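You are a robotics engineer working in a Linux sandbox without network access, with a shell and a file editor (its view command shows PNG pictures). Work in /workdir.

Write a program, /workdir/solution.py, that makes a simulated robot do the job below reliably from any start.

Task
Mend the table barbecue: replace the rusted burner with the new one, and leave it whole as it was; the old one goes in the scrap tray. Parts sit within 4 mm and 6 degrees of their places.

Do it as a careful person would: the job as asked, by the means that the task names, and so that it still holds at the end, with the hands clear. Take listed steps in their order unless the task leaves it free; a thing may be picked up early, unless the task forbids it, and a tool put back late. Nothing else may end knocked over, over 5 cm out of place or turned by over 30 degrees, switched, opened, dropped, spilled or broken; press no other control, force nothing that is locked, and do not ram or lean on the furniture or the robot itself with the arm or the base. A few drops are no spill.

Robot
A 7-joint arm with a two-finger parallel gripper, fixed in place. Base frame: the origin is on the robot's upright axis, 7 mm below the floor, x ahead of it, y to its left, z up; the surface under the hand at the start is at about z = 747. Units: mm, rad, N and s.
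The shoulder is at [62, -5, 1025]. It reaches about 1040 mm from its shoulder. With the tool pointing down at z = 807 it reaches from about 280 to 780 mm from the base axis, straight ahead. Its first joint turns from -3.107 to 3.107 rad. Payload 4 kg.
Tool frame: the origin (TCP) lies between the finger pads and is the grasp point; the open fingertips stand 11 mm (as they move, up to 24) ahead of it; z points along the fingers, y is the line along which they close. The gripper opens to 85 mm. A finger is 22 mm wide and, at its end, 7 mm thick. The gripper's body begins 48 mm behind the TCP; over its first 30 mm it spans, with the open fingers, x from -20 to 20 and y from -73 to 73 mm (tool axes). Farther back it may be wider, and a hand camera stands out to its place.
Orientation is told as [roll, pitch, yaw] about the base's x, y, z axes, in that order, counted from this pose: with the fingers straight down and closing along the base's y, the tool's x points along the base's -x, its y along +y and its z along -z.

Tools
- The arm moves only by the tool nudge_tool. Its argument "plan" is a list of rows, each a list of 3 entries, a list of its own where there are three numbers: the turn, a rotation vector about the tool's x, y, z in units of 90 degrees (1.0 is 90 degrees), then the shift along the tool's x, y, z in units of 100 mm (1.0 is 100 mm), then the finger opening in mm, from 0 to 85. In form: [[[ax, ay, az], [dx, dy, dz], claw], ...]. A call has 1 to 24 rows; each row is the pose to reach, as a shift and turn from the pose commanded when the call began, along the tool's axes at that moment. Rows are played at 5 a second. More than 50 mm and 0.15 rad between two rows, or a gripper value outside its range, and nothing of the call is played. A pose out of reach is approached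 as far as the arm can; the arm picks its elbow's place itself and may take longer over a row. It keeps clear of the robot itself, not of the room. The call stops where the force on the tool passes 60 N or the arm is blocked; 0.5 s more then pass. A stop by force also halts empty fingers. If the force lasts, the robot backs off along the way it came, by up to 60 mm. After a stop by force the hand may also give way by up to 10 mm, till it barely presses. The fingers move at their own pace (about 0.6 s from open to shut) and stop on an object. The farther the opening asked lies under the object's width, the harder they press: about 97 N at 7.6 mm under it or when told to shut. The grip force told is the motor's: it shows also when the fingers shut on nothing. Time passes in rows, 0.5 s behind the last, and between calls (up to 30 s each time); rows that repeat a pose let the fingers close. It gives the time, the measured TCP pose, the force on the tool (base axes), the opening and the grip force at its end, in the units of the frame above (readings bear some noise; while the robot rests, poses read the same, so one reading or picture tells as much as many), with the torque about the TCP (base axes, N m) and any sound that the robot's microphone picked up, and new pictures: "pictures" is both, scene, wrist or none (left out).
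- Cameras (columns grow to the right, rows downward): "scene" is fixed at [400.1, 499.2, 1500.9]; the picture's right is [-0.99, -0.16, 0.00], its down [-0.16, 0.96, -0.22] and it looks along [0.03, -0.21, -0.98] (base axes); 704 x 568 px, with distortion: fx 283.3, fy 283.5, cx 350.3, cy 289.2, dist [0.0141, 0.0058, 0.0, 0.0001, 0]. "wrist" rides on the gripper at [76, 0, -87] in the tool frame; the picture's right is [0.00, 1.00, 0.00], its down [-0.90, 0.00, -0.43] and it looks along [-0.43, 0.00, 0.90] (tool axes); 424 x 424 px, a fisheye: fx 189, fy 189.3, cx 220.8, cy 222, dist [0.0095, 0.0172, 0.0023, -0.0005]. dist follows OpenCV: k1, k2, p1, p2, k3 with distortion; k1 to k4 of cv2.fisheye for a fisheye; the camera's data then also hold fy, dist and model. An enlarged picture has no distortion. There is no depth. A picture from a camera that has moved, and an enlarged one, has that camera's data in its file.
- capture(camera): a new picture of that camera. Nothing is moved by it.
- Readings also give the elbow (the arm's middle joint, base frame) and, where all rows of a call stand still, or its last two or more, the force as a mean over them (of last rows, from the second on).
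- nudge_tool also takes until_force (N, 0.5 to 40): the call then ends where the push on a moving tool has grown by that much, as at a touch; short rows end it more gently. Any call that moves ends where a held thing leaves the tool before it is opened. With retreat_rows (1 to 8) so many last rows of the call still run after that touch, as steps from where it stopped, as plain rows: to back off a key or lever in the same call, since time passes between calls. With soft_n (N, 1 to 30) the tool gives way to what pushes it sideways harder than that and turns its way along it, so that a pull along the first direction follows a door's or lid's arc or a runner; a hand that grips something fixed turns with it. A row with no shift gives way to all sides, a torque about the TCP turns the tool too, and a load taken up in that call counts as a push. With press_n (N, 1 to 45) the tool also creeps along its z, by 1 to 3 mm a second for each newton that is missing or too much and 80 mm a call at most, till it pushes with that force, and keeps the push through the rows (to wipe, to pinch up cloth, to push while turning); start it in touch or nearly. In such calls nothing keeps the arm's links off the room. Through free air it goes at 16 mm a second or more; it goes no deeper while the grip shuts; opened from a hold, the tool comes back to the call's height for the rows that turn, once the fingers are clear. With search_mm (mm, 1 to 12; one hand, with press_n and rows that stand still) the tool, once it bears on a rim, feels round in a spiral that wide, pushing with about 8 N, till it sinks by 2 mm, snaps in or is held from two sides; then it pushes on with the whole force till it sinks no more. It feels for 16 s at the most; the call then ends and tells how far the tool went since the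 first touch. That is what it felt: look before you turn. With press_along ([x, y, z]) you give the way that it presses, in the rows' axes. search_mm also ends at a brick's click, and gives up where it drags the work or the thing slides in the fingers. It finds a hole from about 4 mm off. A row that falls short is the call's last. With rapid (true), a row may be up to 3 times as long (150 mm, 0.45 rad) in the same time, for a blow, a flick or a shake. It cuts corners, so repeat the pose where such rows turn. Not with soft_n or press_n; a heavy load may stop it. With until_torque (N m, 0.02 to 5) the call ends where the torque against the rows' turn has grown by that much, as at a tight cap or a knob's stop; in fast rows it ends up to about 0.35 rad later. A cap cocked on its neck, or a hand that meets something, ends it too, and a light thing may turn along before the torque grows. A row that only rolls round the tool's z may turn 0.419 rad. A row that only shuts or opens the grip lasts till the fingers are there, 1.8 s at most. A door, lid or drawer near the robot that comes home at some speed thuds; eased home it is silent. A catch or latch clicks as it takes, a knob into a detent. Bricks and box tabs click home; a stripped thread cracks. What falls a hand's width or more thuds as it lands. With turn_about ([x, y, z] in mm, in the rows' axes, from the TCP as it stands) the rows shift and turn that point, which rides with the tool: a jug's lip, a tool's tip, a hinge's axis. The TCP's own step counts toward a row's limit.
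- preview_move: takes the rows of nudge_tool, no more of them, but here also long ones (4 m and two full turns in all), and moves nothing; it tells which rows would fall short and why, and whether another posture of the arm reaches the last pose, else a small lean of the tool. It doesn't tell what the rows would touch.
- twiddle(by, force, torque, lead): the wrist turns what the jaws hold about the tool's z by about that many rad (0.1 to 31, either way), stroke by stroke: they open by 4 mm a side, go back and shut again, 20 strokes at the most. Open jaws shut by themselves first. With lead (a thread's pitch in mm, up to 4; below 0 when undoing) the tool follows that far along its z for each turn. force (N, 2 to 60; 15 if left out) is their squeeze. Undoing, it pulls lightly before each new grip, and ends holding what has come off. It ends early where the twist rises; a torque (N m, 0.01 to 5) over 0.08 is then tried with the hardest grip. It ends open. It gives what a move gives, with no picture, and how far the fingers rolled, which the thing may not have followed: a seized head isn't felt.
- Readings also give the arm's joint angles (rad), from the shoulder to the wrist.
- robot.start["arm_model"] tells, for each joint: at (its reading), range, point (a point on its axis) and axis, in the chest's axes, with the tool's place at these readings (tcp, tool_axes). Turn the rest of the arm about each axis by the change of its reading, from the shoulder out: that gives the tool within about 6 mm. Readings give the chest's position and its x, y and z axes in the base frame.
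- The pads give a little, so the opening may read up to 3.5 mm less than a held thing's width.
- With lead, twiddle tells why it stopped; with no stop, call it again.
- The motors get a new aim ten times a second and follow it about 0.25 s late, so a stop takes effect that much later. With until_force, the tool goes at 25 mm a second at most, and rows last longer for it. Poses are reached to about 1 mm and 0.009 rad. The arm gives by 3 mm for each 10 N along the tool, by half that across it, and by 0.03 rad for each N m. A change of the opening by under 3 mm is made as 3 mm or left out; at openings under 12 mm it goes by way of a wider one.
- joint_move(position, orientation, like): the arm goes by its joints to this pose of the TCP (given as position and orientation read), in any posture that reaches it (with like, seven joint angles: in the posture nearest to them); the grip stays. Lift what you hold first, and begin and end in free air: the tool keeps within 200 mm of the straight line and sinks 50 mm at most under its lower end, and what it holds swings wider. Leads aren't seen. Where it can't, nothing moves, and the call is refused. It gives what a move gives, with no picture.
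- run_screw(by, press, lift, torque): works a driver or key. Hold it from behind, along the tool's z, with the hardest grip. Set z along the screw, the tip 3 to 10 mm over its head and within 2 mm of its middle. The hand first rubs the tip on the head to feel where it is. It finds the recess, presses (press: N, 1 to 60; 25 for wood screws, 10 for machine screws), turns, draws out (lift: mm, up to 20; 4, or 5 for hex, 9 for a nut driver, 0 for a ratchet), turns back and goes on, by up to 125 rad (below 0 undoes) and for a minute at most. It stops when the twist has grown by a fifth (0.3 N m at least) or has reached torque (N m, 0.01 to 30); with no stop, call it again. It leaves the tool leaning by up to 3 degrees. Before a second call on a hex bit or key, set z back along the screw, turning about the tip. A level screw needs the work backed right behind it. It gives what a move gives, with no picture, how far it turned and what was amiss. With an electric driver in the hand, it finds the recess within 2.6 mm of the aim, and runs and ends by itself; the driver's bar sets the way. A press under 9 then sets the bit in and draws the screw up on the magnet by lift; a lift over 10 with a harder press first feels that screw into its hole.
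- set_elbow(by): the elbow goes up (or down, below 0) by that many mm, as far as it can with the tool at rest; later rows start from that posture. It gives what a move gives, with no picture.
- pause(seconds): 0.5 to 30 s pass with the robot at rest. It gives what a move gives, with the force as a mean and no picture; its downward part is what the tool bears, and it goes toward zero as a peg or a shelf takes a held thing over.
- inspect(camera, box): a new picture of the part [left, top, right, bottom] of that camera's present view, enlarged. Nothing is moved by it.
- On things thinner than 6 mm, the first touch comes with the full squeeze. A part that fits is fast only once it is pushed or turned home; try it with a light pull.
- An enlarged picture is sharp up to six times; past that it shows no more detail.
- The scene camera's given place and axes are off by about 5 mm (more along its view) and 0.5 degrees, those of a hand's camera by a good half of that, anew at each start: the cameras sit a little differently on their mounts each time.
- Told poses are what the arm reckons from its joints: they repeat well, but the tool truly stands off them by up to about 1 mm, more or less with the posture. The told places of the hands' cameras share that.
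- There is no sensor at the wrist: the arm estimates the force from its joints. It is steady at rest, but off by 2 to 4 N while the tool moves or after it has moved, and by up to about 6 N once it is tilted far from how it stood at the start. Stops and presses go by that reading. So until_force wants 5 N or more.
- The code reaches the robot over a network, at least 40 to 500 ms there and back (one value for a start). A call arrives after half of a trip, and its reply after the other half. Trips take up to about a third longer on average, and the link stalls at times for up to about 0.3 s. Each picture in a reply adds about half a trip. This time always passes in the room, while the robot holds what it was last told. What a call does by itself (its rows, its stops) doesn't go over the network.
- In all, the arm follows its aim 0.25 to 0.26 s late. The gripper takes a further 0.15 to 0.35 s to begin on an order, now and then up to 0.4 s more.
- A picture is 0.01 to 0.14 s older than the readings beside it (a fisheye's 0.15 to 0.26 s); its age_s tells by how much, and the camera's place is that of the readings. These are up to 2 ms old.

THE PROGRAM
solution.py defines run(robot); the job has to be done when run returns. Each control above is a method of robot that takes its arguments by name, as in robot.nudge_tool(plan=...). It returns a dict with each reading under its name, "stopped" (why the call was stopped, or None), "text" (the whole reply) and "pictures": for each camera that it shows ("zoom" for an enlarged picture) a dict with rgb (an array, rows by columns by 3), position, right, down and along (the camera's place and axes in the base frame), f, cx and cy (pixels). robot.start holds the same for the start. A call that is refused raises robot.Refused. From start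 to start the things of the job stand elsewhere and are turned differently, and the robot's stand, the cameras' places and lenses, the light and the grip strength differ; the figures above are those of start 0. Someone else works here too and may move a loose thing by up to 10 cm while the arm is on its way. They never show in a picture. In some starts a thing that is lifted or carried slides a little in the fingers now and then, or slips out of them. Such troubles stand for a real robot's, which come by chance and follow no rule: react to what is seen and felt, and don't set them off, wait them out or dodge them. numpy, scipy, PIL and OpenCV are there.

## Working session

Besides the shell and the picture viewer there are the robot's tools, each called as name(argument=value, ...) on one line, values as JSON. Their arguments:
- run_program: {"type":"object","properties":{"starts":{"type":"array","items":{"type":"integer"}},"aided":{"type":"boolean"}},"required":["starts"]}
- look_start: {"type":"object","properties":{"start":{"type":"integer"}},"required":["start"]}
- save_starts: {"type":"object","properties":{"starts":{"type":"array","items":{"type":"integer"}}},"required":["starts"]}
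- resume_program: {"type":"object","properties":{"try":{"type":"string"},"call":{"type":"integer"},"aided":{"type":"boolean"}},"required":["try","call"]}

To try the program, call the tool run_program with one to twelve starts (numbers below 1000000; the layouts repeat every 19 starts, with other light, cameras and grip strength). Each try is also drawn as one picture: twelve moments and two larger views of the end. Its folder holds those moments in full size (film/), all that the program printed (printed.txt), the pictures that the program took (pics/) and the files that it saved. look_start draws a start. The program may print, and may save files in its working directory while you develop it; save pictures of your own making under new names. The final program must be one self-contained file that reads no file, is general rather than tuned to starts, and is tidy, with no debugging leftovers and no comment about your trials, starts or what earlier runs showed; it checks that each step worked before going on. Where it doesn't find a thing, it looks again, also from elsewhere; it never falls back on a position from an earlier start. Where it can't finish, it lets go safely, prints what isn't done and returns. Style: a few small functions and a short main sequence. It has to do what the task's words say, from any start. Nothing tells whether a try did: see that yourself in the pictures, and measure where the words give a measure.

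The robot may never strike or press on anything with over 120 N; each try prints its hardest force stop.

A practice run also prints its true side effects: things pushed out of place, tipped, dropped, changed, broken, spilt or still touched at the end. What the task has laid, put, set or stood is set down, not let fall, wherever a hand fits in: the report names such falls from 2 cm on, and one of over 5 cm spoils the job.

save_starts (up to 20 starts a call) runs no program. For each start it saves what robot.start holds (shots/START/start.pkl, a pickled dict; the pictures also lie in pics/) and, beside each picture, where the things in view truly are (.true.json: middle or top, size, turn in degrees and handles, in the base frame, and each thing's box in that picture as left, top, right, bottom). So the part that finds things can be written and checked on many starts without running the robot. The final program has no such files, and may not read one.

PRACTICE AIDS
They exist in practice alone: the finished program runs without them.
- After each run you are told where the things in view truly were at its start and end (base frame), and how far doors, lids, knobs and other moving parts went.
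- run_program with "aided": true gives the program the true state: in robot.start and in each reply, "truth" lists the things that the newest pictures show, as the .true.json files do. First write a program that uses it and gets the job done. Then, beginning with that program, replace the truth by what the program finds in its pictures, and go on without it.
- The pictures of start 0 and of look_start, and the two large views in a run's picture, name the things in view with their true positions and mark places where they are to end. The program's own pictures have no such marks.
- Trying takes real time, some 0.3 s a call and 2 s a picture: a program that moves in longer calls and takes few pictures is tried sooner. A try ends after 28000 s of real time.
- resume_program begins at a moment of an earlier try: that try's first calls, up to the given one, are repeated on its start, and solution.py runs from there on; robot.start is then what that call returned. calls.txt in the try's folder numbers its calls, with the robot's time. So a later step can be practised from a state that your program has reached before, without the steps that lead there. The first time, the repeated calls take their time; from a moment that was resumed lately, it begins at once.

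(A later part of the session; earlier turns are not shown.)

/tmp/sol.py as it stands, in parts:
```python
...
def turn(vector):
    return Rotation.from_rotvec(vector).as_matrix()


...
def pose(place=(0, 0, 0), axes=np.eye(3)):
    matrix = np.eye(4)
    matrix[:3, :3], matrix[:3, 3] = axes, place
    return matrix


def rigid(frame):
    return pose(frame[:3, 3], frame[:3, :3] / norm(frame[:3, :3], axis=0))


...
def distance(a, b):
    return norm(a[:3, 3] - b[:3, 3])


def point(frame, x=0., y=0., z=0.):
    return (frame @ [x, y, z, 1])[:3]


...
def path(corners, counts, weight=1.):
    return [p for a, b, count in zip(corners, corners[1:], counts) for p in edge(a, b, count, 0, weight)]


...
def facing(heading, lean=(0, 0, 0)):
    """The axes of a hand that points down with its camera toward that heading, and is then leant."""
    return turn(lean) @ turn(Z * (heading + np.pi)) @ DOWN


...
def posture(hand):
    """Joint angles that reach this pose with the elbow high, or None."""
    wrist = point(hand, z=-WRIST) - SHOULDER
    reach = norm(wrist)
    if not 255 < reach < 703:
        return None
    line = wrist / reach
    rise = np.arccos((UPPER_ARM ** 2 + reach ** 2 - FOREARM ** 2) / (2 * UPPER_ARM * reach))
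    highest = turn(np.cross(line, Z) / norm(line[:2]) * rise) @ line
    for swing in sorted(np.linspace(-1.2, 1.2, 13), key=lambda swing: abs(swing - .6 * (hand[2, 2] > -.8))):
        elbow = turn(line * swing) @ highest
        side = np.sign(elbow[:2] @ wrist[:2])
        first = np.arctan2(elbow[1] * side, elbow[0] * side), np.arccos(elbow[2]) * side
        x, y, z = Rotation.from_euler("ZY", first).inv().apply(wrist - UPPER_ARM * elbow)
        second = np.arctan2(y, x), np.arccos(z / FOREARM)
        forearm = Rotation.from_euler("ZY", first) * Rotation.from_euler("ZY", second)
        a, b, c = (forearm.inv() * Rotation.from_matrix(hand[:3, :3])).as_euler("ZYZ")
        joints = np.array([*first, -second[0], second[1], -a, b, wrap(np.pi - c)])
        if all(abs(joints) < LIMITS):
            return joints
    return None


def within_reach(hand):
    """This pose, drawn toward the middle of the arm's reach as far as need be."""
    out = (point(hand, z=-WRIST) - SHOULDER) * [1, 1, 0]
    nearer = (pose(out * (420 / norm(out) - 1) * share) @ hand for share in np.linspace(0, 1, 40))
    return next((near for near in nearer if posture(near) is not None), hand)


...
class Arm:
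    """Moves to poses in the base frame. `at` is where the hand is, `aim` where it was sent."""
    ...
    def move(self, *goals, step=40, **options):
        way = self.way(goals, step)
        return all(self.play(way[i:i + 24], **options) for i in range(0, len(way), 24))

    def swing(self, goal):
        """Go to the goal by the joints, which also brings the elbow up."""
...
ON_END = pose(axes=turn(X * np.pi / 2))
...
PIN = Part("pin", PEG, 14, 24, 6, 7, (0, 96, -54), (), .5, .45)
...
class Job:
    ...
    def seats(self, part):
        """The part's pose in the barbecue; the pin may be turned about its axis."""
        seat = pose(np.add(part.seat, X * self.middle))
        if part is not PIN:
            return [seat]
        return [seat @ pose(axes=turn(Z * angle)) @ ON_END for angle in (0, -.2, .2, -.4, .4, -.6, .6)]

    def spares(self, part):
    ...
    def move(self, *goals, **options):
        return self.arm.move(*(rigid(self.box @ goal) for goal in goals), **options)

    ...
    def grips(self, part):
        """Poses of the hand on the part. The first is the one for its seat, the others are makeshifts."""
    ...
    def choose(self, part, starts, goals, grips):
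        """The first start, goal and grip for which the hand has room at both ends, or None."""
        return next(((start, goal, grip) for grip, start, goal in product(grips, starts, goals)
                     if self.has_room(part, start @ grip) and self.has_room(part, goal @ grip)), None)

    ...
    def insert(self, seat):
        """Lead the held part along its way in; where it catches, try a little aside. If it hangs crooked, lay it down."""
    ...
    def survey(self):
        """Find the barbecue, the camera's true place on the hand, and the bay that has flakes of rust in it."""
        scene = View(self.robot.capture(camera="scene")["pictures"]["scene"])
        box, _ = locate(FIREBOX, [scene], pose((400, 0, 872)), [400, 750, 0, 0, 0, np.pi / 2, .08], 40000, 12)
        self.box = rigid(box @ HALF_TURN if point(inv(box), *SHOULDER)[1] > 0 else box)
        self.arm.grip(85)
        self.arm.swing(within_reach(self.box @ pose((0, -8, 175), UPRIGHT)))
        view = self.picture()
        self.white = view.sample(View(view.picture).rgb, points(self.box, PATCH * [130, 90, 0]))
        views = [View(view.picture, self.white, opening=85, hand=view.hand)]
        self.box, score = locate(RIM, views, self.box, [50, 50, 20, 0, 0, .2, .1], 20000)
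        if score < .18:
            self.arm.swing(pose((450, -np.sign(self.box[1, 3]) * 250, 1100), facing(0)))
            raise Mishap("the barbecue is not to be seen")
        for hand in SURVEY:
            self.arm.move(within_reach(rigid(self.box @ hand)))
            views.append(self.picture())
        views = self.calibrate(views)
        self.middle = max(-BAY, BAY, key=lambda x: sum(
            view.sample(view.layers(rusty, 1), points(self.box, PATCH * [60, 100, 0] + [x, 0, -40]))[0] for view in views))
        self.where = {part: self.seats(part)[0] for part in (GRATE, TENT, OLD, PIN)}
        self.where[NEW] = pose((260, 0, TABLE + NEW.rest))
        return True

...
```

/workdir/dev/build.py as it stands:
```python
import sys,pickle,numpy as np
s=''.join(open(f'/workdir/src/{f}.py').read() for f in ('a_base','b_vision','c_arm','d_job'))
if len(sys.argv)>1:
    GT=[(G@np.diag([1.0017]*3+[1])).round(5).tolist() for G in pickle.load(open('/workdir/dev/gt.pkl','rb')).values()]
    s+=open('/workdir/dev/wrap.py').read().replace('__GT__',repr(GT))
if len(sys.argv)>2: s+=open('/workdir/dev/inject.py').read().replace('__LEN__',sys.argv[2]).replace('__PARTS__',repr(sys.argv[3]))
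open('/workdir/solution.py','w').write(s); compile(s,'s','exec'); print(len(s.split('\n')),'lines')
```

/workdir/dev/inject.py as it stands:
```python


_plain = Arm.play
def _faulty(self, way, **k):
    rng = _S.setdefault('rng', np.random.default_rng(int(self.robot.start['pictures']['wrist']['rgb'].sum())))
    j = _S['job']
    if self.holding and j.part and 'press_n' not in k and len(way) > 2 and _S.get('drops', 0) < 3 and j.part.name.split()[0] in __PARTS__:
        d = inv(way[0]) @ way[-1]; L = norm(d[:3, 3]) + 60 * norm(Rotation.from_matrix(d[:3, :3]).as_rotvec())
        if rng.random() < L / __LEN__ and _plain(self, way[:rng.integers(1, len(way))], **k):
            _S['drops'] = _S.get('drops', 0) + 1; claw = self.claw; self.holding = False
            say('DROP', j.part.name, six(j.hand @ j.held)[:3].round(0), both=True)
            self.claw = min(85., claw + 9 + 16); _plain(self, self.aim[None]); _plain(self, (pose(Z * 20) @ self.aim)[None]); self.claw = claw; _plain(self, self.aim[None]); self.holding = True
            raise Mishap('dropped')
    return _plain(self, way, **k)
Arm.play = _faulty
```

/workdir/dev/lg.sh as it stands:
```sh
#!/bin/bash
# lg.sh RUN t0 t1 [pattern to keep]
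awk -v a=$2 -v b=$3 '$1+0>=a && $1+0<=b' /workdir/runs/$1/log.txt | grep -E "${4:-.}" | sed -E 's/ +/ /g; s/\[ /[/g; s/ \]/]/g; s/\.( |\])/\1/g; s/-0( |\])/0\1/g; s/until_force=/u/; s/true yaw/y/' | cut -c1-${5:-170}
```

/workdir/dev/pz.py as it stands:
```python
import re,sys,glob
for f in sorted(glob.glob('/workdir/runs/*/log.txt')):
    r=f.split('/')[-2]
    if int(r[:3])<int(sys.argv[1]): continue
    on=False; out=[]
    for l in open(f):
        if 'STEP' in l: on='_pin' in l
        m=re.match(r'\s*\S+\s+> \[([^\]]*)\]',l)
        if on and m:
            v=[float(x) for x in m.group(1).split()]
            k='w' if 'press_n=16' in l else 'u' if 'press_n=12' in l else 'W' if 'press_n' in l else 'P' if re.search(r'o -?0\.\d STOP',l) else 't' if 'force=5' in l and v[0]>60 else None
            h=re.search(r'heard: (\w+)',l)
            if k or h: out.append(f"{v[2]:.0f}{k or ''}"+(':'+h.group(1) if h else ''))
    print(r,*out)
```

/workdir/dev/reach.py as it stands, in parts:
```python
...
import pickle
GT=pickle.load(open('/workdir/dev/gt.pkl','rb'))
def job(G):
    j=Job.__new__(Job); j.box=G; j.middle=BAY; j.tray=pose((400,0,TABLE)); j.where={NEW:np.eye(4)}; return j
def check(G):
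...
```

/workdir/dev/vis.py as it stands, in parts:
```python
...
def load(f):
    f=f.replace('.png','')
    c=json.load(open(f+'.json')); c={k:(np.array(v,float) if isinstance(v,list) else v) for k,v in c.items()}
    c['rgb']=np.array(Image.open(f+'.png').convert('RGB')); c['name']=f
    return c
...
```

```bash
cd /workdir && cp /tmp/sol.py solution.py && cat >> solution.py <<'E'

def run(robot):
    arm = Arm(robot)
    for b in 1.2,:
        for r in 690, 705, 715, 722, 728, 733:
            h = np.sqrt(r*r - 250**2)
            g = pose((60 + h*np.cos(b), h*np.sin(b), 1025+250-310), facing(.8))
            ok = arm.move(g) ; arm.move(pose(Z*-20)@g, step=2, until_force=5); s = arm.reply['stopped']; f = arm.reply['contact_force']; arm.move(g, step=5)
            print(r, ok, round(distance(g, arm.at),1), np.round(arm.reply['joint angles'],2), s, f, 'reach' in arm.reply['text'])
E
```

```text
(no output)
```

run_program(starts=[3], aided=true)

```text
start 3: the program ran to its end; ended at 35 s after 18 calls; force stops 0; side effects: none; picture: runs/055_start3/film.png
truly, at the start (base frame, mm): burner middle [496.0, 405.0, 754.0], turned 129.0 degrees; flame tent middle [241.0, 642.0, 839.0], turned -49.0 degrees; flame tent middle [361.0, 506.0, 839.0], turned -49.0 degrees; wire grate middle [241.0, 642.0, 859.0], turned -49.0 degrees; wire grate middle [361.0, 506.0, 859.0], turned -49.0 degrees; scrap top [562.0, 267.0, 748.0], turned -39.0 degrees; second barbecue dial middle [241.0, 400.0, 806.0], turned to 0.0 degrees (shut 0.0, open 90.0); table barbecue middle [296.0, 570.0, 809.0], turned -49.0 degrees; first barbecue dial middle [121.0, 536.0, 806.0], turned to 0.0 degrees (shut 0.0, open 90.0)
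truly, at the end (base frame, mm): burner middle [496.0, 405.0, 754.0], turned 129.0 degrees; flame tent middle [241.0, 642.0, 839.0], turned -49.0 degrees; flame tent middle [361.0, 506.0, 839.0], turned -49.0 degrees; wire grate middle [241.0, 642.0, 859.0], turned -49.0 degrees; wire grate middle [361.0, 506.0, 859.0], turned -49.0 degrees; scrap top [562.0, 267.0, 748.0], turned -39.0 degrees; table barbecue middle [296.0, 570.0, 809.0], turned -49.0 degrees; second barbecue dial middle [241.0, 400.0, 806.0], turned to 0.0 degrees (shut 0.0, open 90.0); barbecue hood middle [350.0, 1017.0, 799.0], turned -49.0 degrees
truly, parts that move: second barbecue dial turns from 0 (shut) to 90 (open) degrees: 0 at the start, 0 to 0 on the way, 0 at the end; first barbecue dial turns from 0 (shut) to 90 (open) degrees: 0 at the start, 0 to 0 on the way, 0 at the end
690 True 1.2 [ 1.39  0.92  0.6   0.73 -0.47  1.58 -0.2 ] None [-0.1, -0.4, 1.0] False
705 True 0.4 [ 1.35  0.98  0.58  0.6  -0.48  1.64 -0.23] None [1.4, -1.1, 0.1] False
715 True 0.6 [ 1.32  1.02  0.57  0.49 -0.48  1.69 -0.26] None [0.1, -1.2, -0.7] False
722 True 0.7 [ 1.3   1.06  0.55  0.41 -0.48  1.73 -0.29] None [0.1, 0.1, 0.1] False
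728 True 0.7 [ 1.27  1.1   0.54  0.31 -0.48  1.78 -0.31] None [-0.8, 0.0, 0.9] False
733 True 1.1 [ 1.24  1.15  0.52  0.18 -0.49  1.84 -0.35] None [-0.9, -0.6, -0.6] False
```

```bash
cd /workdir && cat > /tmp/e.py <<'E'
import sys; sys.path.insert(0,'/workdir/dev'); from ed import *
sub(C,'255 < reach < 703','255 < reach < 724')
sub(D,'''the pin may be turned about its axis."""''','''the pin may be turned about its axis, or lean a little."""''',
'''        return [seat @ pose(axes=turn(Z * angle)) @ ON_END for angle in (0, -.2, .2, -.4, .4, -.6, .6)]
''','''        return [seat @ pose(axes=turn(Z * angle)) @ pose(Y * lean * 25, turn(X * -lean)) @ ON_END
                for lean, angle in product((0, .05, .1, .15, .2, .25), (0, -.2, .2))]
''',
'''            self.arm.move(within_reach(rigid(self.box @ hand)))
''','''            self.arm.swing(within_reach(rigid(self.box @ hand)))
''')
E
python3 /tmp/e.py; python3 dev/build.py; cp solution.py /tmp/sol.py; cat > /tmp/m3.py <<'E'
import sys; sys.path.insert(0,'/workdir/dev')
from reach import *
from collections import Counter
R=np.random.default_rng(1)
for head,f,l in (0,(380,510),(40,340)),(45,(470,635),(70,340)),(-45,(470,635),(70,340)):
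    C=Counter(); T=Counter()
    for i in range(200):
        s=R.uniform(.91,1.08); tz=R.uniform(730,752); h=np.radians(head)
        G=pose(axes=turn(Z*h))@pose((R.uniform(*f),R.uniform(*l),tz+128.6*s),turn(Z*(R.uniform(-.12,.12)-np.pi/2))*s)
        C.update(set(check(G)) or ['ok'])
        j=job(G); p=j.choose(PIN,j.seats(PIN),j.seats(PIN),j.grips(PIN)[:1])
        if p: T[round(float(np.arccos(min(1,p[0][2,1]))),2)]+=1
    print(head,dict(C),sorted(T.items()))
E
python3 /tmp/m3.py
```

```text
1078 lines
0 {'ok': 200} [(0.0, 169), (0.05, 7), (0.1, 9), (0.15, 8), (0.2, 6), (0.25, 1)]
45 {'ok': 181, 'flame tent': 15, 'grate': 13, 'press': 9, 'tray': 1, 'pinturn': 6, 'pinplace': 6} [(0.0, 200)]
-45 {'ok': 194, 'press': 1, 'tray': 5} [(0.0, 200)]
```

```bash
cd /workdir && cat > /tmp/m4.py <<'E'
import sys; sys.path.insert(0,'/workdir/dev')
from reach import *
R=np.random.default_rng(1); o=[]
for i in range(400):
    s=R.uniform(.91,1.08); tz=R.uniform(730,752)
    G=pose(axes=turn(Z*np.pi/4))@pose((R.uniform(520,635),R.uniform(70,340),tz+128.6*s),turn(Z*(R.uniform(-.12,.12)-np.pi/2))*s)
    o.append((norm(G[:2,3]),bool(check(G))))
o=np.array(o)
for a in range(620,720,10):
    m=(o[:,0]>=a)&(o[:,0]<a+10); print(a,m.sum(),o[m,1].mean().round(2))
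E
python3 /tmp/m4.py; sed -i 's/product((0, .05, .1, .15, .2, .25), (0, -.2, .2))/product((.15, .2, .25), (-.2, .2))/' src/d_job.py && python3 dev/build.py dev && sed -i 's/product((.15, .2, .25), (-.2, .2))/product((0, .05, .1, .15, .2, .25), (0, -.2, .2))/' src/d_job.py
```

```text
620 39 0.05
630 35 0.09
640 36 0.11
650 23 0.13
660 19 0.32
670 19 0.74
680 9 1.0
690 15 1.0
700 3 1.0
710 2 1.0
1162 lines
```

run_program(starts=[143,147,151,133], aided=true)

```text
start 143: the program ran to its end; ended at 573 s after 278 calls; force stops 0; side effects: none; picture: runs/056_start143/film.png
truly, at the start (base frame, mm): burner middle [412.0, -89.0, 754.0], turned 104.0 degrees; flame tent middle [441.0, 244.0, 838.0], turned -90.0 degrees; flame tent middle [440.0, 65.0, 838.0], turned -90.0 degrees; wire grate middle [441.0, 244.0, 857.0], turned -90.0 degrees; wire grate middle [440.0, 65.0, 857.0], turned -90.0 degrees; scrap top [391.0, -262.0, 748.0], turned -101.0 degrees; table barbecue middle [434.0, 154.0, 808.0], turned -90.0 degrees; second barbecue dial middle [282.0, 66.0, 805.0], turned to 0.0 degrees (shut 0.0, open 90.0); leaflet middle [761.0, -202.0, 873.0], turned -102.0 degrees; scrap tray middle [391.0, -262.0, 762.0], turned -101.0 degrees; first barbecue dial middle [283.0, 245.0, 805.0], turned to 0.0 degrees (shut 0.0, open 90.0)
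truly, at the end (base frame, mm): burner middle [432.0, 244.0, 804.0], turned -90.0 degrees; flame tent middle [441.0, 244.0, 838.0], turned -90.0 degrees; flame tent middle [442.0, 63.0, 838.0], turned -90.0 degrees; wire grate middle [441.0, 244.0, 857.0], turned -90.0 degrees; wire grate middle [440.0, 64.0, 857.0], turned -90.0 degrees; rusted burner middle [393.0, -263.0, 758.0], turned -101.0 degrees; scrap top [391.0, -262.0, 748.0], turned -101.0 degrees; second barbecue dial middle [282.0, 66.0, 805.0], turned to 0.0 degrees (shut 0.0, open 90.0); table barbecue middle [434.0, 154.0, 808.0], turned -90.0 degrees; first barbecue dial middle [283.0, 245.0, 805.0], turned to 0.0 degrees (shut 0.0, open 90.0); scrap tray middle [391.0, -262.0, 762.0], turned -101.0 degrees
truly, parts that move: second barbecue dial turns from 0 (shut) to 90 (open) degrees: 0 at the start, 0 to 0 on the way, 0 at the end; first barbecue dial turns from 0 (shut) to 90 (open) degrees: 0 at the start, 0 to 0 on the way, 0 at the end
278 MISHAP fit new burner : the new burner needs a new grip
354 fit new burner x 3
386 MISHAP fit_pin : the fingers missed the pin
490 fit_pin x 3
573 END grate[ 90   0 -16]0/0 tent[ 91   2 -35]0/0 burner[ 89  -9 -69]0/0 burner[ 417  -45 -115]-11/0 tray[ 416  -47 -111]-11/0

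start 147: the program ran to its end; ended at 525 s after 277 calls; force stops 0; side effects: none; picture: runs/056_start147/film.png
truly, at the start (base frame, mm): burner middle [415.0, 282.0, 811.0], turned -92.0 degrees; burner middle [343.0, -57.0, 756.0], turned -98.0 degrees; flame tent middle [424.0, 282.0, 847.0], turned -92.0 degrees; flame tent middle [418.0, 90.0, 847.0], turned -92.0 degrees; wire grate middle [424.0, 282.0, 868.0], turned -92.0 degrees; wire grate middle [418.0, 90.0, 868.0], turned -92.0 degrees; scrap top [402.0, -189.0, 750.0], turned -92.0 degrees; scrap tray middle [402.0, -189.0, 765.0], turned -92.0 degrees; second barbecue dial middle [249.0, 95.0, 812.0], turned to -0.0 degrees (shut 0.0, open 90.0); table barbecue middle [415.0, 186.0, 815.0], turned -92.0 degrees; leaflet middle [725.0, -194.0, 871.0], turned -92.0 degrees
truly, at the end (base frame, mm): burner middle [415.0, 282.0, 811.0], turned -92.0 degrees; flame tent middle [424.0, 282.0, 847.0], turned -92.0 degrees; flame tent middle [421.0, 88.0, 847.0], turned -92.0 degrees; wire grate middle [424.0, 282.0, 868.0], turned -92.0 degrees; wire grate middle [420.0, 89.0, 868.0], turned -92.0 degrees; rusted burner middle [403.0, -189.0, 761.0], turned -92.0 degrees; scrap top [402.0, -189.0, 750.0], turned -92.0 degrees; second barbecue dial middle [249.0, 95.0, 812.0], turned to 0.0 degrees (shut 0.0, open 90.0); table barbecue middle [415.0, 186.0, 815.0], turned -92.0 degrees; scrap tray middle [402.0, -189.0, 765.0], turned -92.0 degrees; first barbecue dial middle [255.0, 287.0, 812.0], turned to 0.0 degrees (shut 0.0, open 90.0)
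truly, parts that move: second barbecue dial turns from 0 (shut) to 90 (open) degrees: -0 at the start, -0 to -0 on the way, 0 at the end; first barbecue dial turns from 0 (shut) to 90 (open) degrees: -0 at the start, -0 to -0 on the way, 0 at the end
264 MISHAP fit new burner : the new burner needs a new grip
289 MISHAP fit new burner : the part slipped out
342 fit new burner x 4
525 END grate[ 90   2 -15]-0/0 tent[ 91   3 -35]-0/0 burner[ 90  -8 -69]-0/0 burner[ 350   -6 -115]-0/0 tray[ 350   -7 -111]-0/0

start 151: the program ran to its end; ended at 437 s after 230 calls; force stops 0; side effects: none; picture: runs/056_start151/film.png
truly, at the start (base frame, mm): burner middle [380.0, 405.0, 793.0], turned -83.0 degrees; burner middle [382.0, 56.0, 744.0], turned -86.0 degrees; flame tent middle [388.0, 406.0, 825.0], turned -83.0 degrees; flame tent middle [409.0, 234.0, 825.0], turned -83.0 degrees; wire grate middle [388.0, 406.0, 844.0], turned -83.0 degrees; wire grate middle [409.0, 234.0, 844.0], turned -83.0 degrees; scrap top [441.0, -47.0, 738.0], turned -75.0 degrees; scrap tray middle [441.0, -47.0, 751.0], turned -75.0 degrees; leaflet middle [754.0, 15.0, 858.0], turned -93.0 degrees; second barbecue dial middle [257.0, 216.0, 794.0], turned to 0.0 degrees (shut 0.0, open 90.0)
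truly, at the end (base frame, mm): flame tent middle [405.0, 407.0, 825.0], turned -86.0 degrees; flame tent middle [414.0, 235.0, 825.0], turned -86.0 degrees; wire grate middle [403.0, 408.0, 844.0], turned -86.0 degrees; wire grate middle [415.0, 235.0, 844.0], turned -86.0 degrees; rusted burner middle [444.0, -48.0, 747.0], turned -75.0 degrees; scrap top [441.0, -47.0, 738.0], turned -75.0 degrees; second barbecue dial middle [263.0, 226.0, 794.0], turned to 0.0 degrees (shut 0.0, open 90.0); table barbecue middle [403.0, 322.0, 797.0], turned -86.0 degrees; first barbecue dial middle [251.0, 398.0, 794.0], turned to 0.0 degrees (shut 0.0, open 90.0); scrap tray middle [441.0, -47.0, 752.0], turned -75.0 degrees; leaflet middle [754.0, 15.0, 858.0], turned -93.0 degrees
truly, parts that move: second barbecue dial turns from 0 (shut) to 90 (open) degrees: 0 at the start, 0 to 0 on the way, 0 at the end; first barbecue dial turns from 0 (shut) to 90 (open) degrees: 0 at the start, 0 to 0 on the way, 0 at the end
152 MISHAP draw_pin : the part slipped out
171 draw_pin x 2
436 END grate[-90  15 -16]-3/0 grate[ 90   7 -16]-3/0 tent[-89  17 -35]-3/0 tent[ 89   6 -35]-3/0 burner[ 88  -3 -68]-3/0 burner[ 384    2 -116]8/0 tray[ 383   -1 -111]8/0

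start 133: the program ran to its end; ended at 466 s after 253 calls; force stops 0; side effects: none; picture: runs/056_start133/film.png
truly, at the start (base frame, mm): burner middle [415.0, 409.0, 756.0], turned -42.0 degrees; flame tent middle [196.0, 589.0, 833.0], turned -45.0 degrees; flame tent middle [312.0, 473.0, 833.0], turned -45.0 degrees; wire grate middle [196.0, 589.0, 851.0], turned -45.0 degrees; wire grate middle [312.0, 473.0, 851.0], turned -45.0 degrees; scrap top [517.0, 252.0, 751.0], turned -33.0 degrees; second barbecue dial middle [209.0, 370.0, 803.0], turned to 0.0 degrees (shut 0.0, open 90.0); first barbecue dial middle [93.0, 486.0, 803.0], turned to 0.0 degrees (shut 0.0, open 90.0); table barbecue middle [250.0, 527.0, 806.0], turned -45.0 degrees
truly, at the end (base frame, mm): flame tent middle [196.0, 589.0, 833.0], turned -45.0 degrees; flame tent middle [312.0, 473.0, 833.0], turned -45.0 degrees; wire grate middle [196.0, 589.0, 851.0], turned -45.0 degrees; wire grate middle [312.0, 472.0, 851.0], turned -45.0 degrees; rusted burner middle [518.0, 253.0, 760.0], turned -33.0 degrees; scrap top [517.0, 252.0, 751.0], turned -33.0 degrees; second barbecue dial middle [209.0, 370.0, 803.0], turned to 0.0 degrees (shut 0.0, open 90.0); table barbecue middle [250.0, 527.0, 806.0], turned -45.0 degrees; first barbecue dial middle [93.0, 486.0, 803.0], turned to 0.0 degrees (shut 0.0, open 90.0); scrap tray middle [517.0, 252.0, 764.0], turned -33.0 degrees; leaflet middle [689.0, 586.0, 876.0], turned -46.0 degrees
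truly, parts that move: second barbecue dial turns from 0 (shut) to 90 (open) degrees: 0 at the start, 0 to 0 on the way, 0 at the end; first barbecue dial turns from 0 (shut) to 90 (open) degrees: 0 at the start, 0 to 0 on the way, 0 at the end
249 MISHAP fit new burner : the new burner needs a new grip
294 fit new burner x 3
466 END grate[ 90   0 -15]0/0 tent[ 89   0 -35]0/0 burner[ 90  -8 -69]0/0 burner[ 418  -10 -115]12/0 tray[ 418  -12 -110]12/0
```

```bash
cd /workdir && python3 dev/pz.py 56 | cut -c1-230; grep -h CAL runs/056*/log.txt runs/054_start12[48]/log.txt| cut -c1-150; bash dev/lg.sh 056_start151 118 172 '.' 150
```

```text
056_start133 54u:pop -17t -23t -30w -31w -33w -35W:snap
056_start143 56u:pop -17t -25t -34w -38w:snap
056_start147 20u:pop -19t -27t -35w -37w -39w -43W -18:snap
056_start151 40u:pop -18:thud -17t -23t -30w -36w:snap
  48.5 CAL [-0.5  0.8 -0.7  0.   0.   0.1] -0.19% mount [ 0.8 -1.7  4.4  0.1 -0.1 -0.2]
  53.9 CAL [ 0.1 -0.5 -0.2  0.   0.   0. ] -0.47% mount [-0.8 -0.1  6.4  0.   0.2 -0.1]
  51.5 CAL [-0.9 -0.4 -0.4  0.   0.   0.2] -0.35% mount [ 1.3  1.7 -1.   0.2 -0.2  0. ]
  51.1 CAL [-0.3  0.2 -0.3  0.   0.  -0.1] -0.38% mount [-0.6  2.2  0.  -0.2  0.1 -0.1]
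  34.5 CAL [ 0.2  0.8 -0.3  0.   0.  -0. ] -0.46% mount [ 1.8 -1.3  4.   0.1  0.2 -0. ]
  34.5 CAL [ 1.1  0.4 -0.6  0.   0.  -0.2] -0.22% mount [ 2.5 -3.4  3.1 -0.1 -0.2 -0.1]
 119.9 > [91 97.6 -0.7 0 -0.1 0] F [1 -1 1] M [0.2 0.1 0.1] o 0.0 g69 u8 
 123.1 > [90.8 98.3 -16 0 -0.1 0] F [1 -1 3] M [0 0 -0.1] o 0.0 g68 STOP u12 
 124.8 > [91.1 97.5 130.3 0.2 0 0] F [1 0 0] M [-0.1 0 -0.1] o 0.0 g68 
 129.1 > [84.8 72.2 129.8 36.2 -3.6 -10.9] F [2 4 0] M [-0.3 0.3 0.1] o 0.0 g69 
 129.1 swing [0.87, 0.26, 0.03, 2.0, 0.86, 0.66, -1.56] like [0.85, 0.26, -0.0, 2.0, 0.87, 0.67, -1.57]
 130.9 > [85.6 72.1 62.1 36.2 -3.7 -10.9] F [1 1 0] M [-0.1 0.2 0] o 0.0 g68 
 132.2 > [85.5 71.9 62 36.2 -4 -11.5] F [2 0 0] M [0.2 0.2 0.1] o 22.9 
 136.1 > [85.2 73.7 -21.3 36.2 -3.4 -11.1] F [1 1 3] M [-0.1 0.2 0.2] o 22.9 u10 
 138.0 > [87.3 83.6 -35.8 36.2 -3.4 -11.1] F [3 2 2] M [-0.3 0.2 0.2] o 22.9 u6 
 139.4 > [87.6 83.7 -35.2 36.4 -3.8 -11.1] F [4 3 1] M [-0.2 0.2 0.1] o 13.1 g76 
 142.2 > [87.6 84.1 -33.8 36.1 -3.6 -11.1] F [3 1 -4] M [-0.3 0.1 0] o 13.1 g76 STOP u11 
 147.3 > [86.9 83.4 40 36.5 -3.7 -11] F [0 0 -2] M [0.2 0 -0.1] o 13.7 g75 press_n=12 heard: pop 
 152.1 > [-310.1 -124.5 -18.2 45 0 -0.2] F [3 3 0] M [-0.1 0.2 0.2] o 4.0 STOP heard: thud stopped in row 20: the held thing left the tool; the comman
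 152.1 STOP stopped in row 20: the held thing left the tool; the command
 152.1 MISHAP draw_pin : the part slipped out
 155.0 > [-310 -124.4 -18.2 44.9 0 -0.2] F [3 3 0] M [-0.1 0.2 0.2] o 22.9 
 155.0 STEP draw_pin 2
 156.9 > [-309.9 -124.6 130.6 44.8 0 -0.3] F [1 1 -1] M [0.1 0 0] o 22.9 
 160.0 > [-370.1 -174.4 130 0 0 -0.1] F [0 0 0] M [0.1 0.1 -0.2] o 22.9 
 160.0 swing [1.37, 1.01, 0.0, 0.42, 0.0, 1.71, -1.26] like [1.38, 1.01, 0.0, 0.42, -0.0, 1.71, -1.26]
 161.9 > [-383.6 -170.1 62.3 0 -0.1 -0.1] F [1 0 0] M [0 0.1 -0.1] o 22.9 
 163.6 > [-383.2 -170 61.5 0 -0.1 -0.1] F [2 0 2] M [0 0.1 -0.1] o 85.1 
 165.8 > [-313.4 -170.1 62.5 0 0.2 -0.1] F [0 -2 1] M [0.1 -0.1 -0.2] o 85.1 
 165.8 PEG [14, 15] 3000 0.01 [-311.3 -98 -121.5 0 0 171.1] ERR [1.4 87.3 0.9] y -3.8 tilt 90 0.2s
 165.8 PEG [14, 15] 20000 0.60 [-310.6 -167.5 -121.1 0.1 0 -3.3] ERR [0.3 -0.1 1.3] y -3.8 tilt 90 0.2s
 165.8 PEG [14, 15] 1500 0.60 [-310.5 -167.6 -121.6 0 0 -3.4] ERR [0.3 -0.2 0.8] y -3.8 tilt 90 0.1s
 168.5 > [-375 -169.7 62.7 0 -0.1 0.2] F [1 1 2] M [0 0.1 -0.2] o 85.1 
 170.7 > [-304.5 -170.2 61.7 0 0.2 0.1] F [-2 1 1] M [-0.3 -0.2 -0.1] o 85.1 
 170.7 PEG [16, 17] 3000 0.49 [-310.9 -167.2 -123.6 0.5 0 -3.9] ERR [-0.2 0.2 -1.3] y -3.8 tilt 90 0.2s
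 170.7 PEG [16, 17] 20000 0.49 [-311 -166.9 -122.4 0.1 0 -3.6] ERR [-0.2 0.5 0] y -3.8 tilt 90 0.2s
 170.7 PEG [16, 17] 30000 0.49 [-311 -166.8 -122.3 0 0 -3.7] ERR [-0.2 0.6 0.1] y -3.8 tilt 90 0.3s
 170.7 PEG [16, 17] 20000 0.50 [-310.9 -167.3 -123.9 2.2 0 -3.9] ERR [-0.1 0.1 -1.9] y -3.8 tilt 90 0.2s
 170.7 PEG [16, 17] 1500 0.49 [-311.1 -166.7 -121.6 0 0 -3.5] ERR [-0.3 0.7 0.8] y -3.8 tilt 90 0.1s
 170.7 draw_pin x 2
 170.7 STEP scrap 1
```

```bash
cd /workdir && grep -n "STEP fit_pin" runs/056_start151/log.txt; bash dev/lg.sh 056_start151 303 352 '.' 170;  python3 - <<'E'
import sys; sys.path.insert(0,'/workdir/dev'); sys.path.insert(0,'/tmp')
from sol import *; import pickle
R=pickle.load(open('/workdir/runs/056_start151/rec.pkl','rb')); last=None
for i,r in enumerate([r for r in R if r['kind']=='pic']):
    if i>6:
        d=inv(r['G'])@r['box']; s=(d[:2,3].round(0).tolist(), round(np.degrees(d[1,0])))
        if s[1]!=last: print(i,r['tag'],s)
        last=s[1]
E
```

```text
167: 270.5 STEP fit_pin 1
194: 333.5 STEP fit_pin 2
 304.9 > [-309.7 -124.9 -66.2 45 -0.2 0.3] F [0 3 1] M [-0.3 -0.2 -0.1] o 13.7 g74 u12 
 310.0 > [87.7 82 8.4 36.3 -3.5 -11] F [2 1 0] M [-0.1 0.2 0.1] o 13.7 g74 
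 311.2 > [88.1 82.1 -6 36.3 -3.5 -11] F [1 3 1] M [-0.3 0 0.1] o 13.7 g74 u8 
 313.0 > [95.4 82.3 -6.2 36.3 -3.7 -11.4] F [1 0 0] M [-0.1 0.1 0] o 13.7 g74 u10 
 315.7 > [95.1 82.9 -17.4 36.3 -3.7 -11.4] F [1 1 2] M [-0.1 0.1 0] o 13.7 g74 STOP u5 
 317.2 > [86.9 82.1 -13.7 36.3 -3.4 -10.9] F [2 2 -2] M [0.1 0.2 0.1] o 13.7 g74 u10 
 319.5 > [86.8 81.8 -22.7 36.4 -3.4 -11] F [0 3 1] M [-0.2 -0.1 -0.1] o 13.7 g74 STOP u5 
 324.6 > [86.5 81.2 -30.4 36.7 -3.4 -10.9] F [1 -4 16] M [0 0 -0.1] o 13.1 g80 press_n=16 
 329.7 > [89.7 80.5 -35.5 36.8 -3.9 -11.3] F [6 -5 19] M [-0.1 0.3 0] o 13.1 g79 press_n=16 heard: snap 
 330.6 > [89.6 80.7 -35.4 36.5 -4 -11.2] F [5 -2 7] M [-0.2 0.3 0] o 13.1 g79 SHORT [1.463, 0.819, 0.955, 2.176, 1.363, -0.145, -2.307]
 332.3 > [89.6 80.7 -35.5 36.5 -4 -11.2] F [3 1 0] M [-0.1 0.4 0.1] o 22.9 SHORT [1.463, 0.817, 0.953, 2.176, 1.363, -0.143, -2.307]
 333.5 > [84.3 71 -21.9 36.5 -3.3 -10.8] F [1 2 -2] M [0 0 -0.1] o 22.9 
 333.5 released
 333.5 STEP fit_pin 2
 335.7 > [85.4 69.9 129.7 36.5 -3.4 -11] F [2 1 -2] M [0.2 0.2 0] o 22.9 
 339.9 > [91.7 98.3 129.4 0.1 0.2 0] F [2 0 2] M [0 0 -0.2] o 22.9 
 339.9 swing [0.5, 0.52, -0.0, 1.37, 0.0, 1.25, -0.37] like [0.5, 0.52, -0.0, 1.36, -0.0, 1.26, -0.38]
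 341.8 > [91.4 97.2 62.4 -0.2 -0.1 0.1] F [0 -1 2] M [0.2 0 -0.1] o 22.9 
 343.1 > [91.5 97.1 62.2 -0.2 -0.1 0.1] F [0 -1 2] M [0.2 0 -0.1] o 0.0 g77 
 346.1 > [91.2 96.9 -0.5 -0.2 -0.1 0.1] F [-1 1 3] M [-0.2 -0.2 0] o 0.0 g77 u8 
 349.4 > [90.4 98.1 -16 -0.1 -0.1 0.1] F [0 0 3] M [-0.1 -0.1 -0.1] o 0.0 g77 STOP u12 
 349.4 STEP fit flame tent 1
7 take_off grate ([0.0, 0.0], 0)
19 scrap ([-2.0, 0.0], 1)
20 scrap ([-0.0, 1.0], 0)
23 scrap ([-1.0, 2.0], 1)
27 fit new burner ([-1.0, -0.0], 0)
28 fit new burner ([-1.0, -0.0], 1)
31 fit new burner ([-1.0, 2.0], 0)
36 fit_pin ([-2.0, 1.0], 1)
38 fit flame tent ([-0.0, 2.0], 0)
39 fit flame tent ([-2.0, 11.0], -3)
```

```bash
cd /workdir && bash dev/lg.sh 056_start151 349 392 '.' 190;  bash dev/lg.sh 056_start151 270 303 'swing' 190
```

```text
 349.4 > [90.4 98.1 -16 -0.1 -0.1 0.1] F [0 0 3] M [-0.1 -0.1 -0.1] o 0.0 g77 STOP u12 
 349.4 STEP fit flame tent 1
 352.6 > [-161.5 -69.7 94.7 0.1 -0.2 0.1] F [2 1 1] M [0 0.1 -0.2] o 0.0 g77 
 354.5 > [-160.5 -69.7 93.9 0 -0.1 0.1] F [0 1 1] M [-0.1 -0.1 -0.2] o 85.1 
 356.7 > [-90.5 -68.9 94.8 0 0.3 -0.1] F [-1 -1 0] M [-0.1 -0.2 -0.2] o 85.1 
 356.7 ROOF [38, 39] 3000 0.34 [-94.5 -0.6 4.6 -0.2 -0.2 31.5] ERR [0.8 -15.6 1.2] y 28.2 tilt 0 0.4s
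 356.7 ROOF [38, 39] 20000 0.34 [-94.3 -1.1 4.5 0.2 0 31.6] ERR [1 -16.1 1.1] y 28.2 tilt 0 0.9s
 356.7 ROOF [38, 39] 30000 0.34 [-94.3 -1.1 4.5 0.2 0.1 31.6] ERR [1 -16.1 1.1] y 28.2 tilt 0 1.1s
 356.7 ROOF [38, 39] 20000 0.35 [-94.6 0 4.7 -0.1 -1.9 31.5] ERR [0.4 -15.2 1.3] y 28.2 tilt 0 0.8s
 356.7 ROOF [38, 39] 1500 0.18 [-97.9 8.1 -8.5 0 0 31.3] ERR [-2.5 -7 -12] y 28.2 tilt 0 0.2s
 362.6 > [-94 -0.5 62.4 -0.2 -0.2 31.3] F [0 -2 3] M [0.3 -0.2 -0.1] o 85.1 
 363.9 > [-94.5 -0.4 62.4 -0.3 -0.1 31.4] F [0 -2 2] M [0.3 -0.1 -0.1] o 65.2 
 365.2 > [-94.9 0.1 44.2 -0.2 -0.2 31.4] F [1 0 3] M [0 0.1 0] o 65.2 u10 
 367.1 > [-94.5 -0.5 26.8 -0.2 -0.2 31.4] F [0 0 3] M [0 0 0] o 65.2 u6 
 368.4 > [-94.4 -0.6 27 0.2 -0.2 31.4] F [0 -2 4] M [0.3 -0.1 0] o 54.4 g78 
 368.4 ROOF [40] 1500 0.19 [-93.2 -2.3 4.9 0.8 -0.2 31.5] ERR [2.2 -17.5 1.5] y 28.2 tilt 0 0.2s
 371.5 > [89.7 1.4 44.5 -0.8 0 31.2] F [-2 0 -2] M [-0.1 -0.5 -0.1] o 54.4 g79 
 373.9 > [89.5 3.5 44.9 -0.8 0.2 -0.1] F [1 -1 0] M [0.1 0 -0.2] o 54.4 g79 
 373.9 ROOF [41] 1500 0.21 [88.7 3.5 19.8 -0.2 0.1 -0.1] ERR [0.9 -6.4 -2.4] y -2.8 tilt 1 0.2s
 376.0 > [90.2 1.4 21 -0.3 0.2 -0.1] F [-1 1 2] M [-0.2 -0.4 0] o 54.4 g79 u8 
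 376.0 ROOF [42] 1500 0.23 [89.9 1.5 -4.5 0.1 0.2 0] ERR [1.3 -6.2 -2.8] y -2.8 tilt 1 0.2s
 377.4 > [90.1 1.5 21.1 -0.3 0.2 0] F [-1 1 2] M [-0.2 -0.4 0] o 54.4 g78 u9 
 379.9 > [89.7 1.1 -6.6 -0.3 0.2 0] F [1 0 3] M [0 0 0] o 54.4 g79 u7 
 381.6 > [90.2 0.9 -20.9 -0.3 0.2 0] F [0 -1 2] M [0.1 -0.1 0] o 54.4 g79 u7 
 381.6 ROOF [43] 1500 0.25 [89.4 2.3 -45.4 0.3 0.1 0.5] ERR [0.8 -5.5 -1.2] y -2.8 tilt 1 0.2s
 382.9 > [90.7 -0.6 -21.8 -0.7 -0.3 -0.2] F [-1 0 1] M [0 -0.2 -0.1] o 54.4 g78 u6 
 383.8 > [90.6 -0.4 -21.9 -0.7 -0.3 -0.2] F [-1 0 1] M [0 -0.2 -0.1] o 54.4 g79 
 385.1 > [90.5 -0.2 -21.7 -0.6 -0.3 -0.2] F [1 1 1] M [-0.1 0 -0.2] o 65.5 
 386.4 > [90.7 -0.2 -3.7 -0.6 -0.3 -0.2] F [0 0 -1] M [0.1 -0.2 -0.3] o 65.5 
 386.4 released
 386.4 STEP fit flame tent 2
 388.6 > [158.1 -65.4 93.4 -0.1 0.3 -0.3] F [-1 1 1] M [-0.2 -0.2 -0.2] o 65.5 
 390.1 > [158.2 -65.5 93.4 -0.3 0.2 -0.2] F [-1 1 2] M [-0.2 -0.2 -0.2] o 85.1 
 285.7 swing [0.9, 1.18, -0.59, 0.43, -0.18, 1.94, -1.23] like [0.89, 1.17, -0.64, 0.44, -0.15, 1.94, -1.24]
```

```bash
cd /workdir && cat > dev/boxmove.py <<'E'
import sys,glob,os; sys.path.insert(0,'/workdir/dev'); sys.path.insert(0,'/tmp')
from sol import *; import pickle
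for d in sorted(glob.glob('/workdir/runs/0*')):
    run=os.path.basename(d)
    if int(run[:3])<int(sys.argv[1]) or not os.path.exists(d+'/rec.pkl'): continue
    R=pickle.load(open(d+'/rec.pkl','rb')); last=None; o=[]
    for i,r in enumerate([r for r in R if r.get('kind')=='pic']):
        if r.get('G') is None: continue
        for t in r['truth'] or []:
            if t['name']=='table barbecue':
                c=point(inv(r['G']),*t['centre'])[:2]
                if last is not None and (norm(c-last[0])>3 or abs(t['yaw']-last[1])>1.4): o.append(f"{last[2]}-{i} {last[3]}>{r['tag']} {(c-last[0]).round(0)} {t['yaw']-last[1]:.0f}")
                last=(c,t['yaw'],i,r['tag'])
    if o: print(run,*o)
E
python3 dev/boxmove.py 38; python3 - <<'E'
import sys; sys.path.insert(0,'/workdir/dev'); sys.path.insert(0,'/tmp')
from sol import *; import pickle
R=[r for r in pickle.load(open('/workdir/runs/056_start151/rec.pkl','rb')) if r['kind']=='pic']
for i in range(33,40):
    r=R[i]; print(i,r['tag'],point(inv(r['G'])@r['hand']).round(),[(t['name'][-5:],point(inv(r['G']),*t['centre']).round().tolist()) for t in r['truth'] if t['name'] in('wire grate','table barbecue')])
E
```

```text
039_start87 34-35 scrap>scrap [23.  2.] 0
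040_start87 13-14 take_off flame tent>draw_pin [88. 22.] -13 14-15 draw_pin>draw_pin [84.  2.] -12
047_start108 42-43 fit_pin>fit flame tent [ 0. -7.] -1
050_start112 2-3 fit new burner>fit new burner [5. 0.] 0
051_start112 2-3 fit new burner>fit new burner [7. 1.] 0
056_start151 37-38 fit_pin>fit flame tent [-1. 10.] -3
33 fit new burner [161. -79.  71.] [('grate', [-91.0, 1.0, -16.0]), ('grate', [-90.0, -0.0, -3.0]), ('becue', [-1.0, -5.0, -64.0])]
34 fit new burner [ 93. -79.  71.] [('grate', [-91.0, 1.0, -16.0]), ('grate', [-90.0, -0.0, -3.0]), ('becue', [-1.0, -5.0, -64.0])]
35 fit_pin [-387. -172.   62.] [('grate', [-91.0, 1.0, -16.0]), ('grate', [-90.0, -0.0, -3.0]), ('becue', [-1.0, -5.0, -64.0])]
36 fit_pin [-318. -172.   60.] [('grate', [-91.0, 1.0, -16.0]), ('grate', [-90.0, -0.0, -3.0]), ('becue', [-1.0, -5.0, -64.0])]
37 fit_pin [85. 83. -6.] [('grate', [-91.0, 1.0, -16.0]), ('grate', [-90.0, -0.0, -3.0]), ('becue', [-1.0, -5.0, -64.0])]
38 fit flame tent [-160.  -68.   93.] [('grate', [-90.0, 15.0, -16.0]), ('grate', [-89.0, 15.0, -3.0]), ('becue', [-2.0, 5.0, -64.0])]
39 fit flame tent [-96. -53.  94.] [('grate', [-90.0, 15.0, -16.0]), ('grate', [-89.0, 15.0, -3.0]), ('becue', [-2.0, 5.0, -64.0])]
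```

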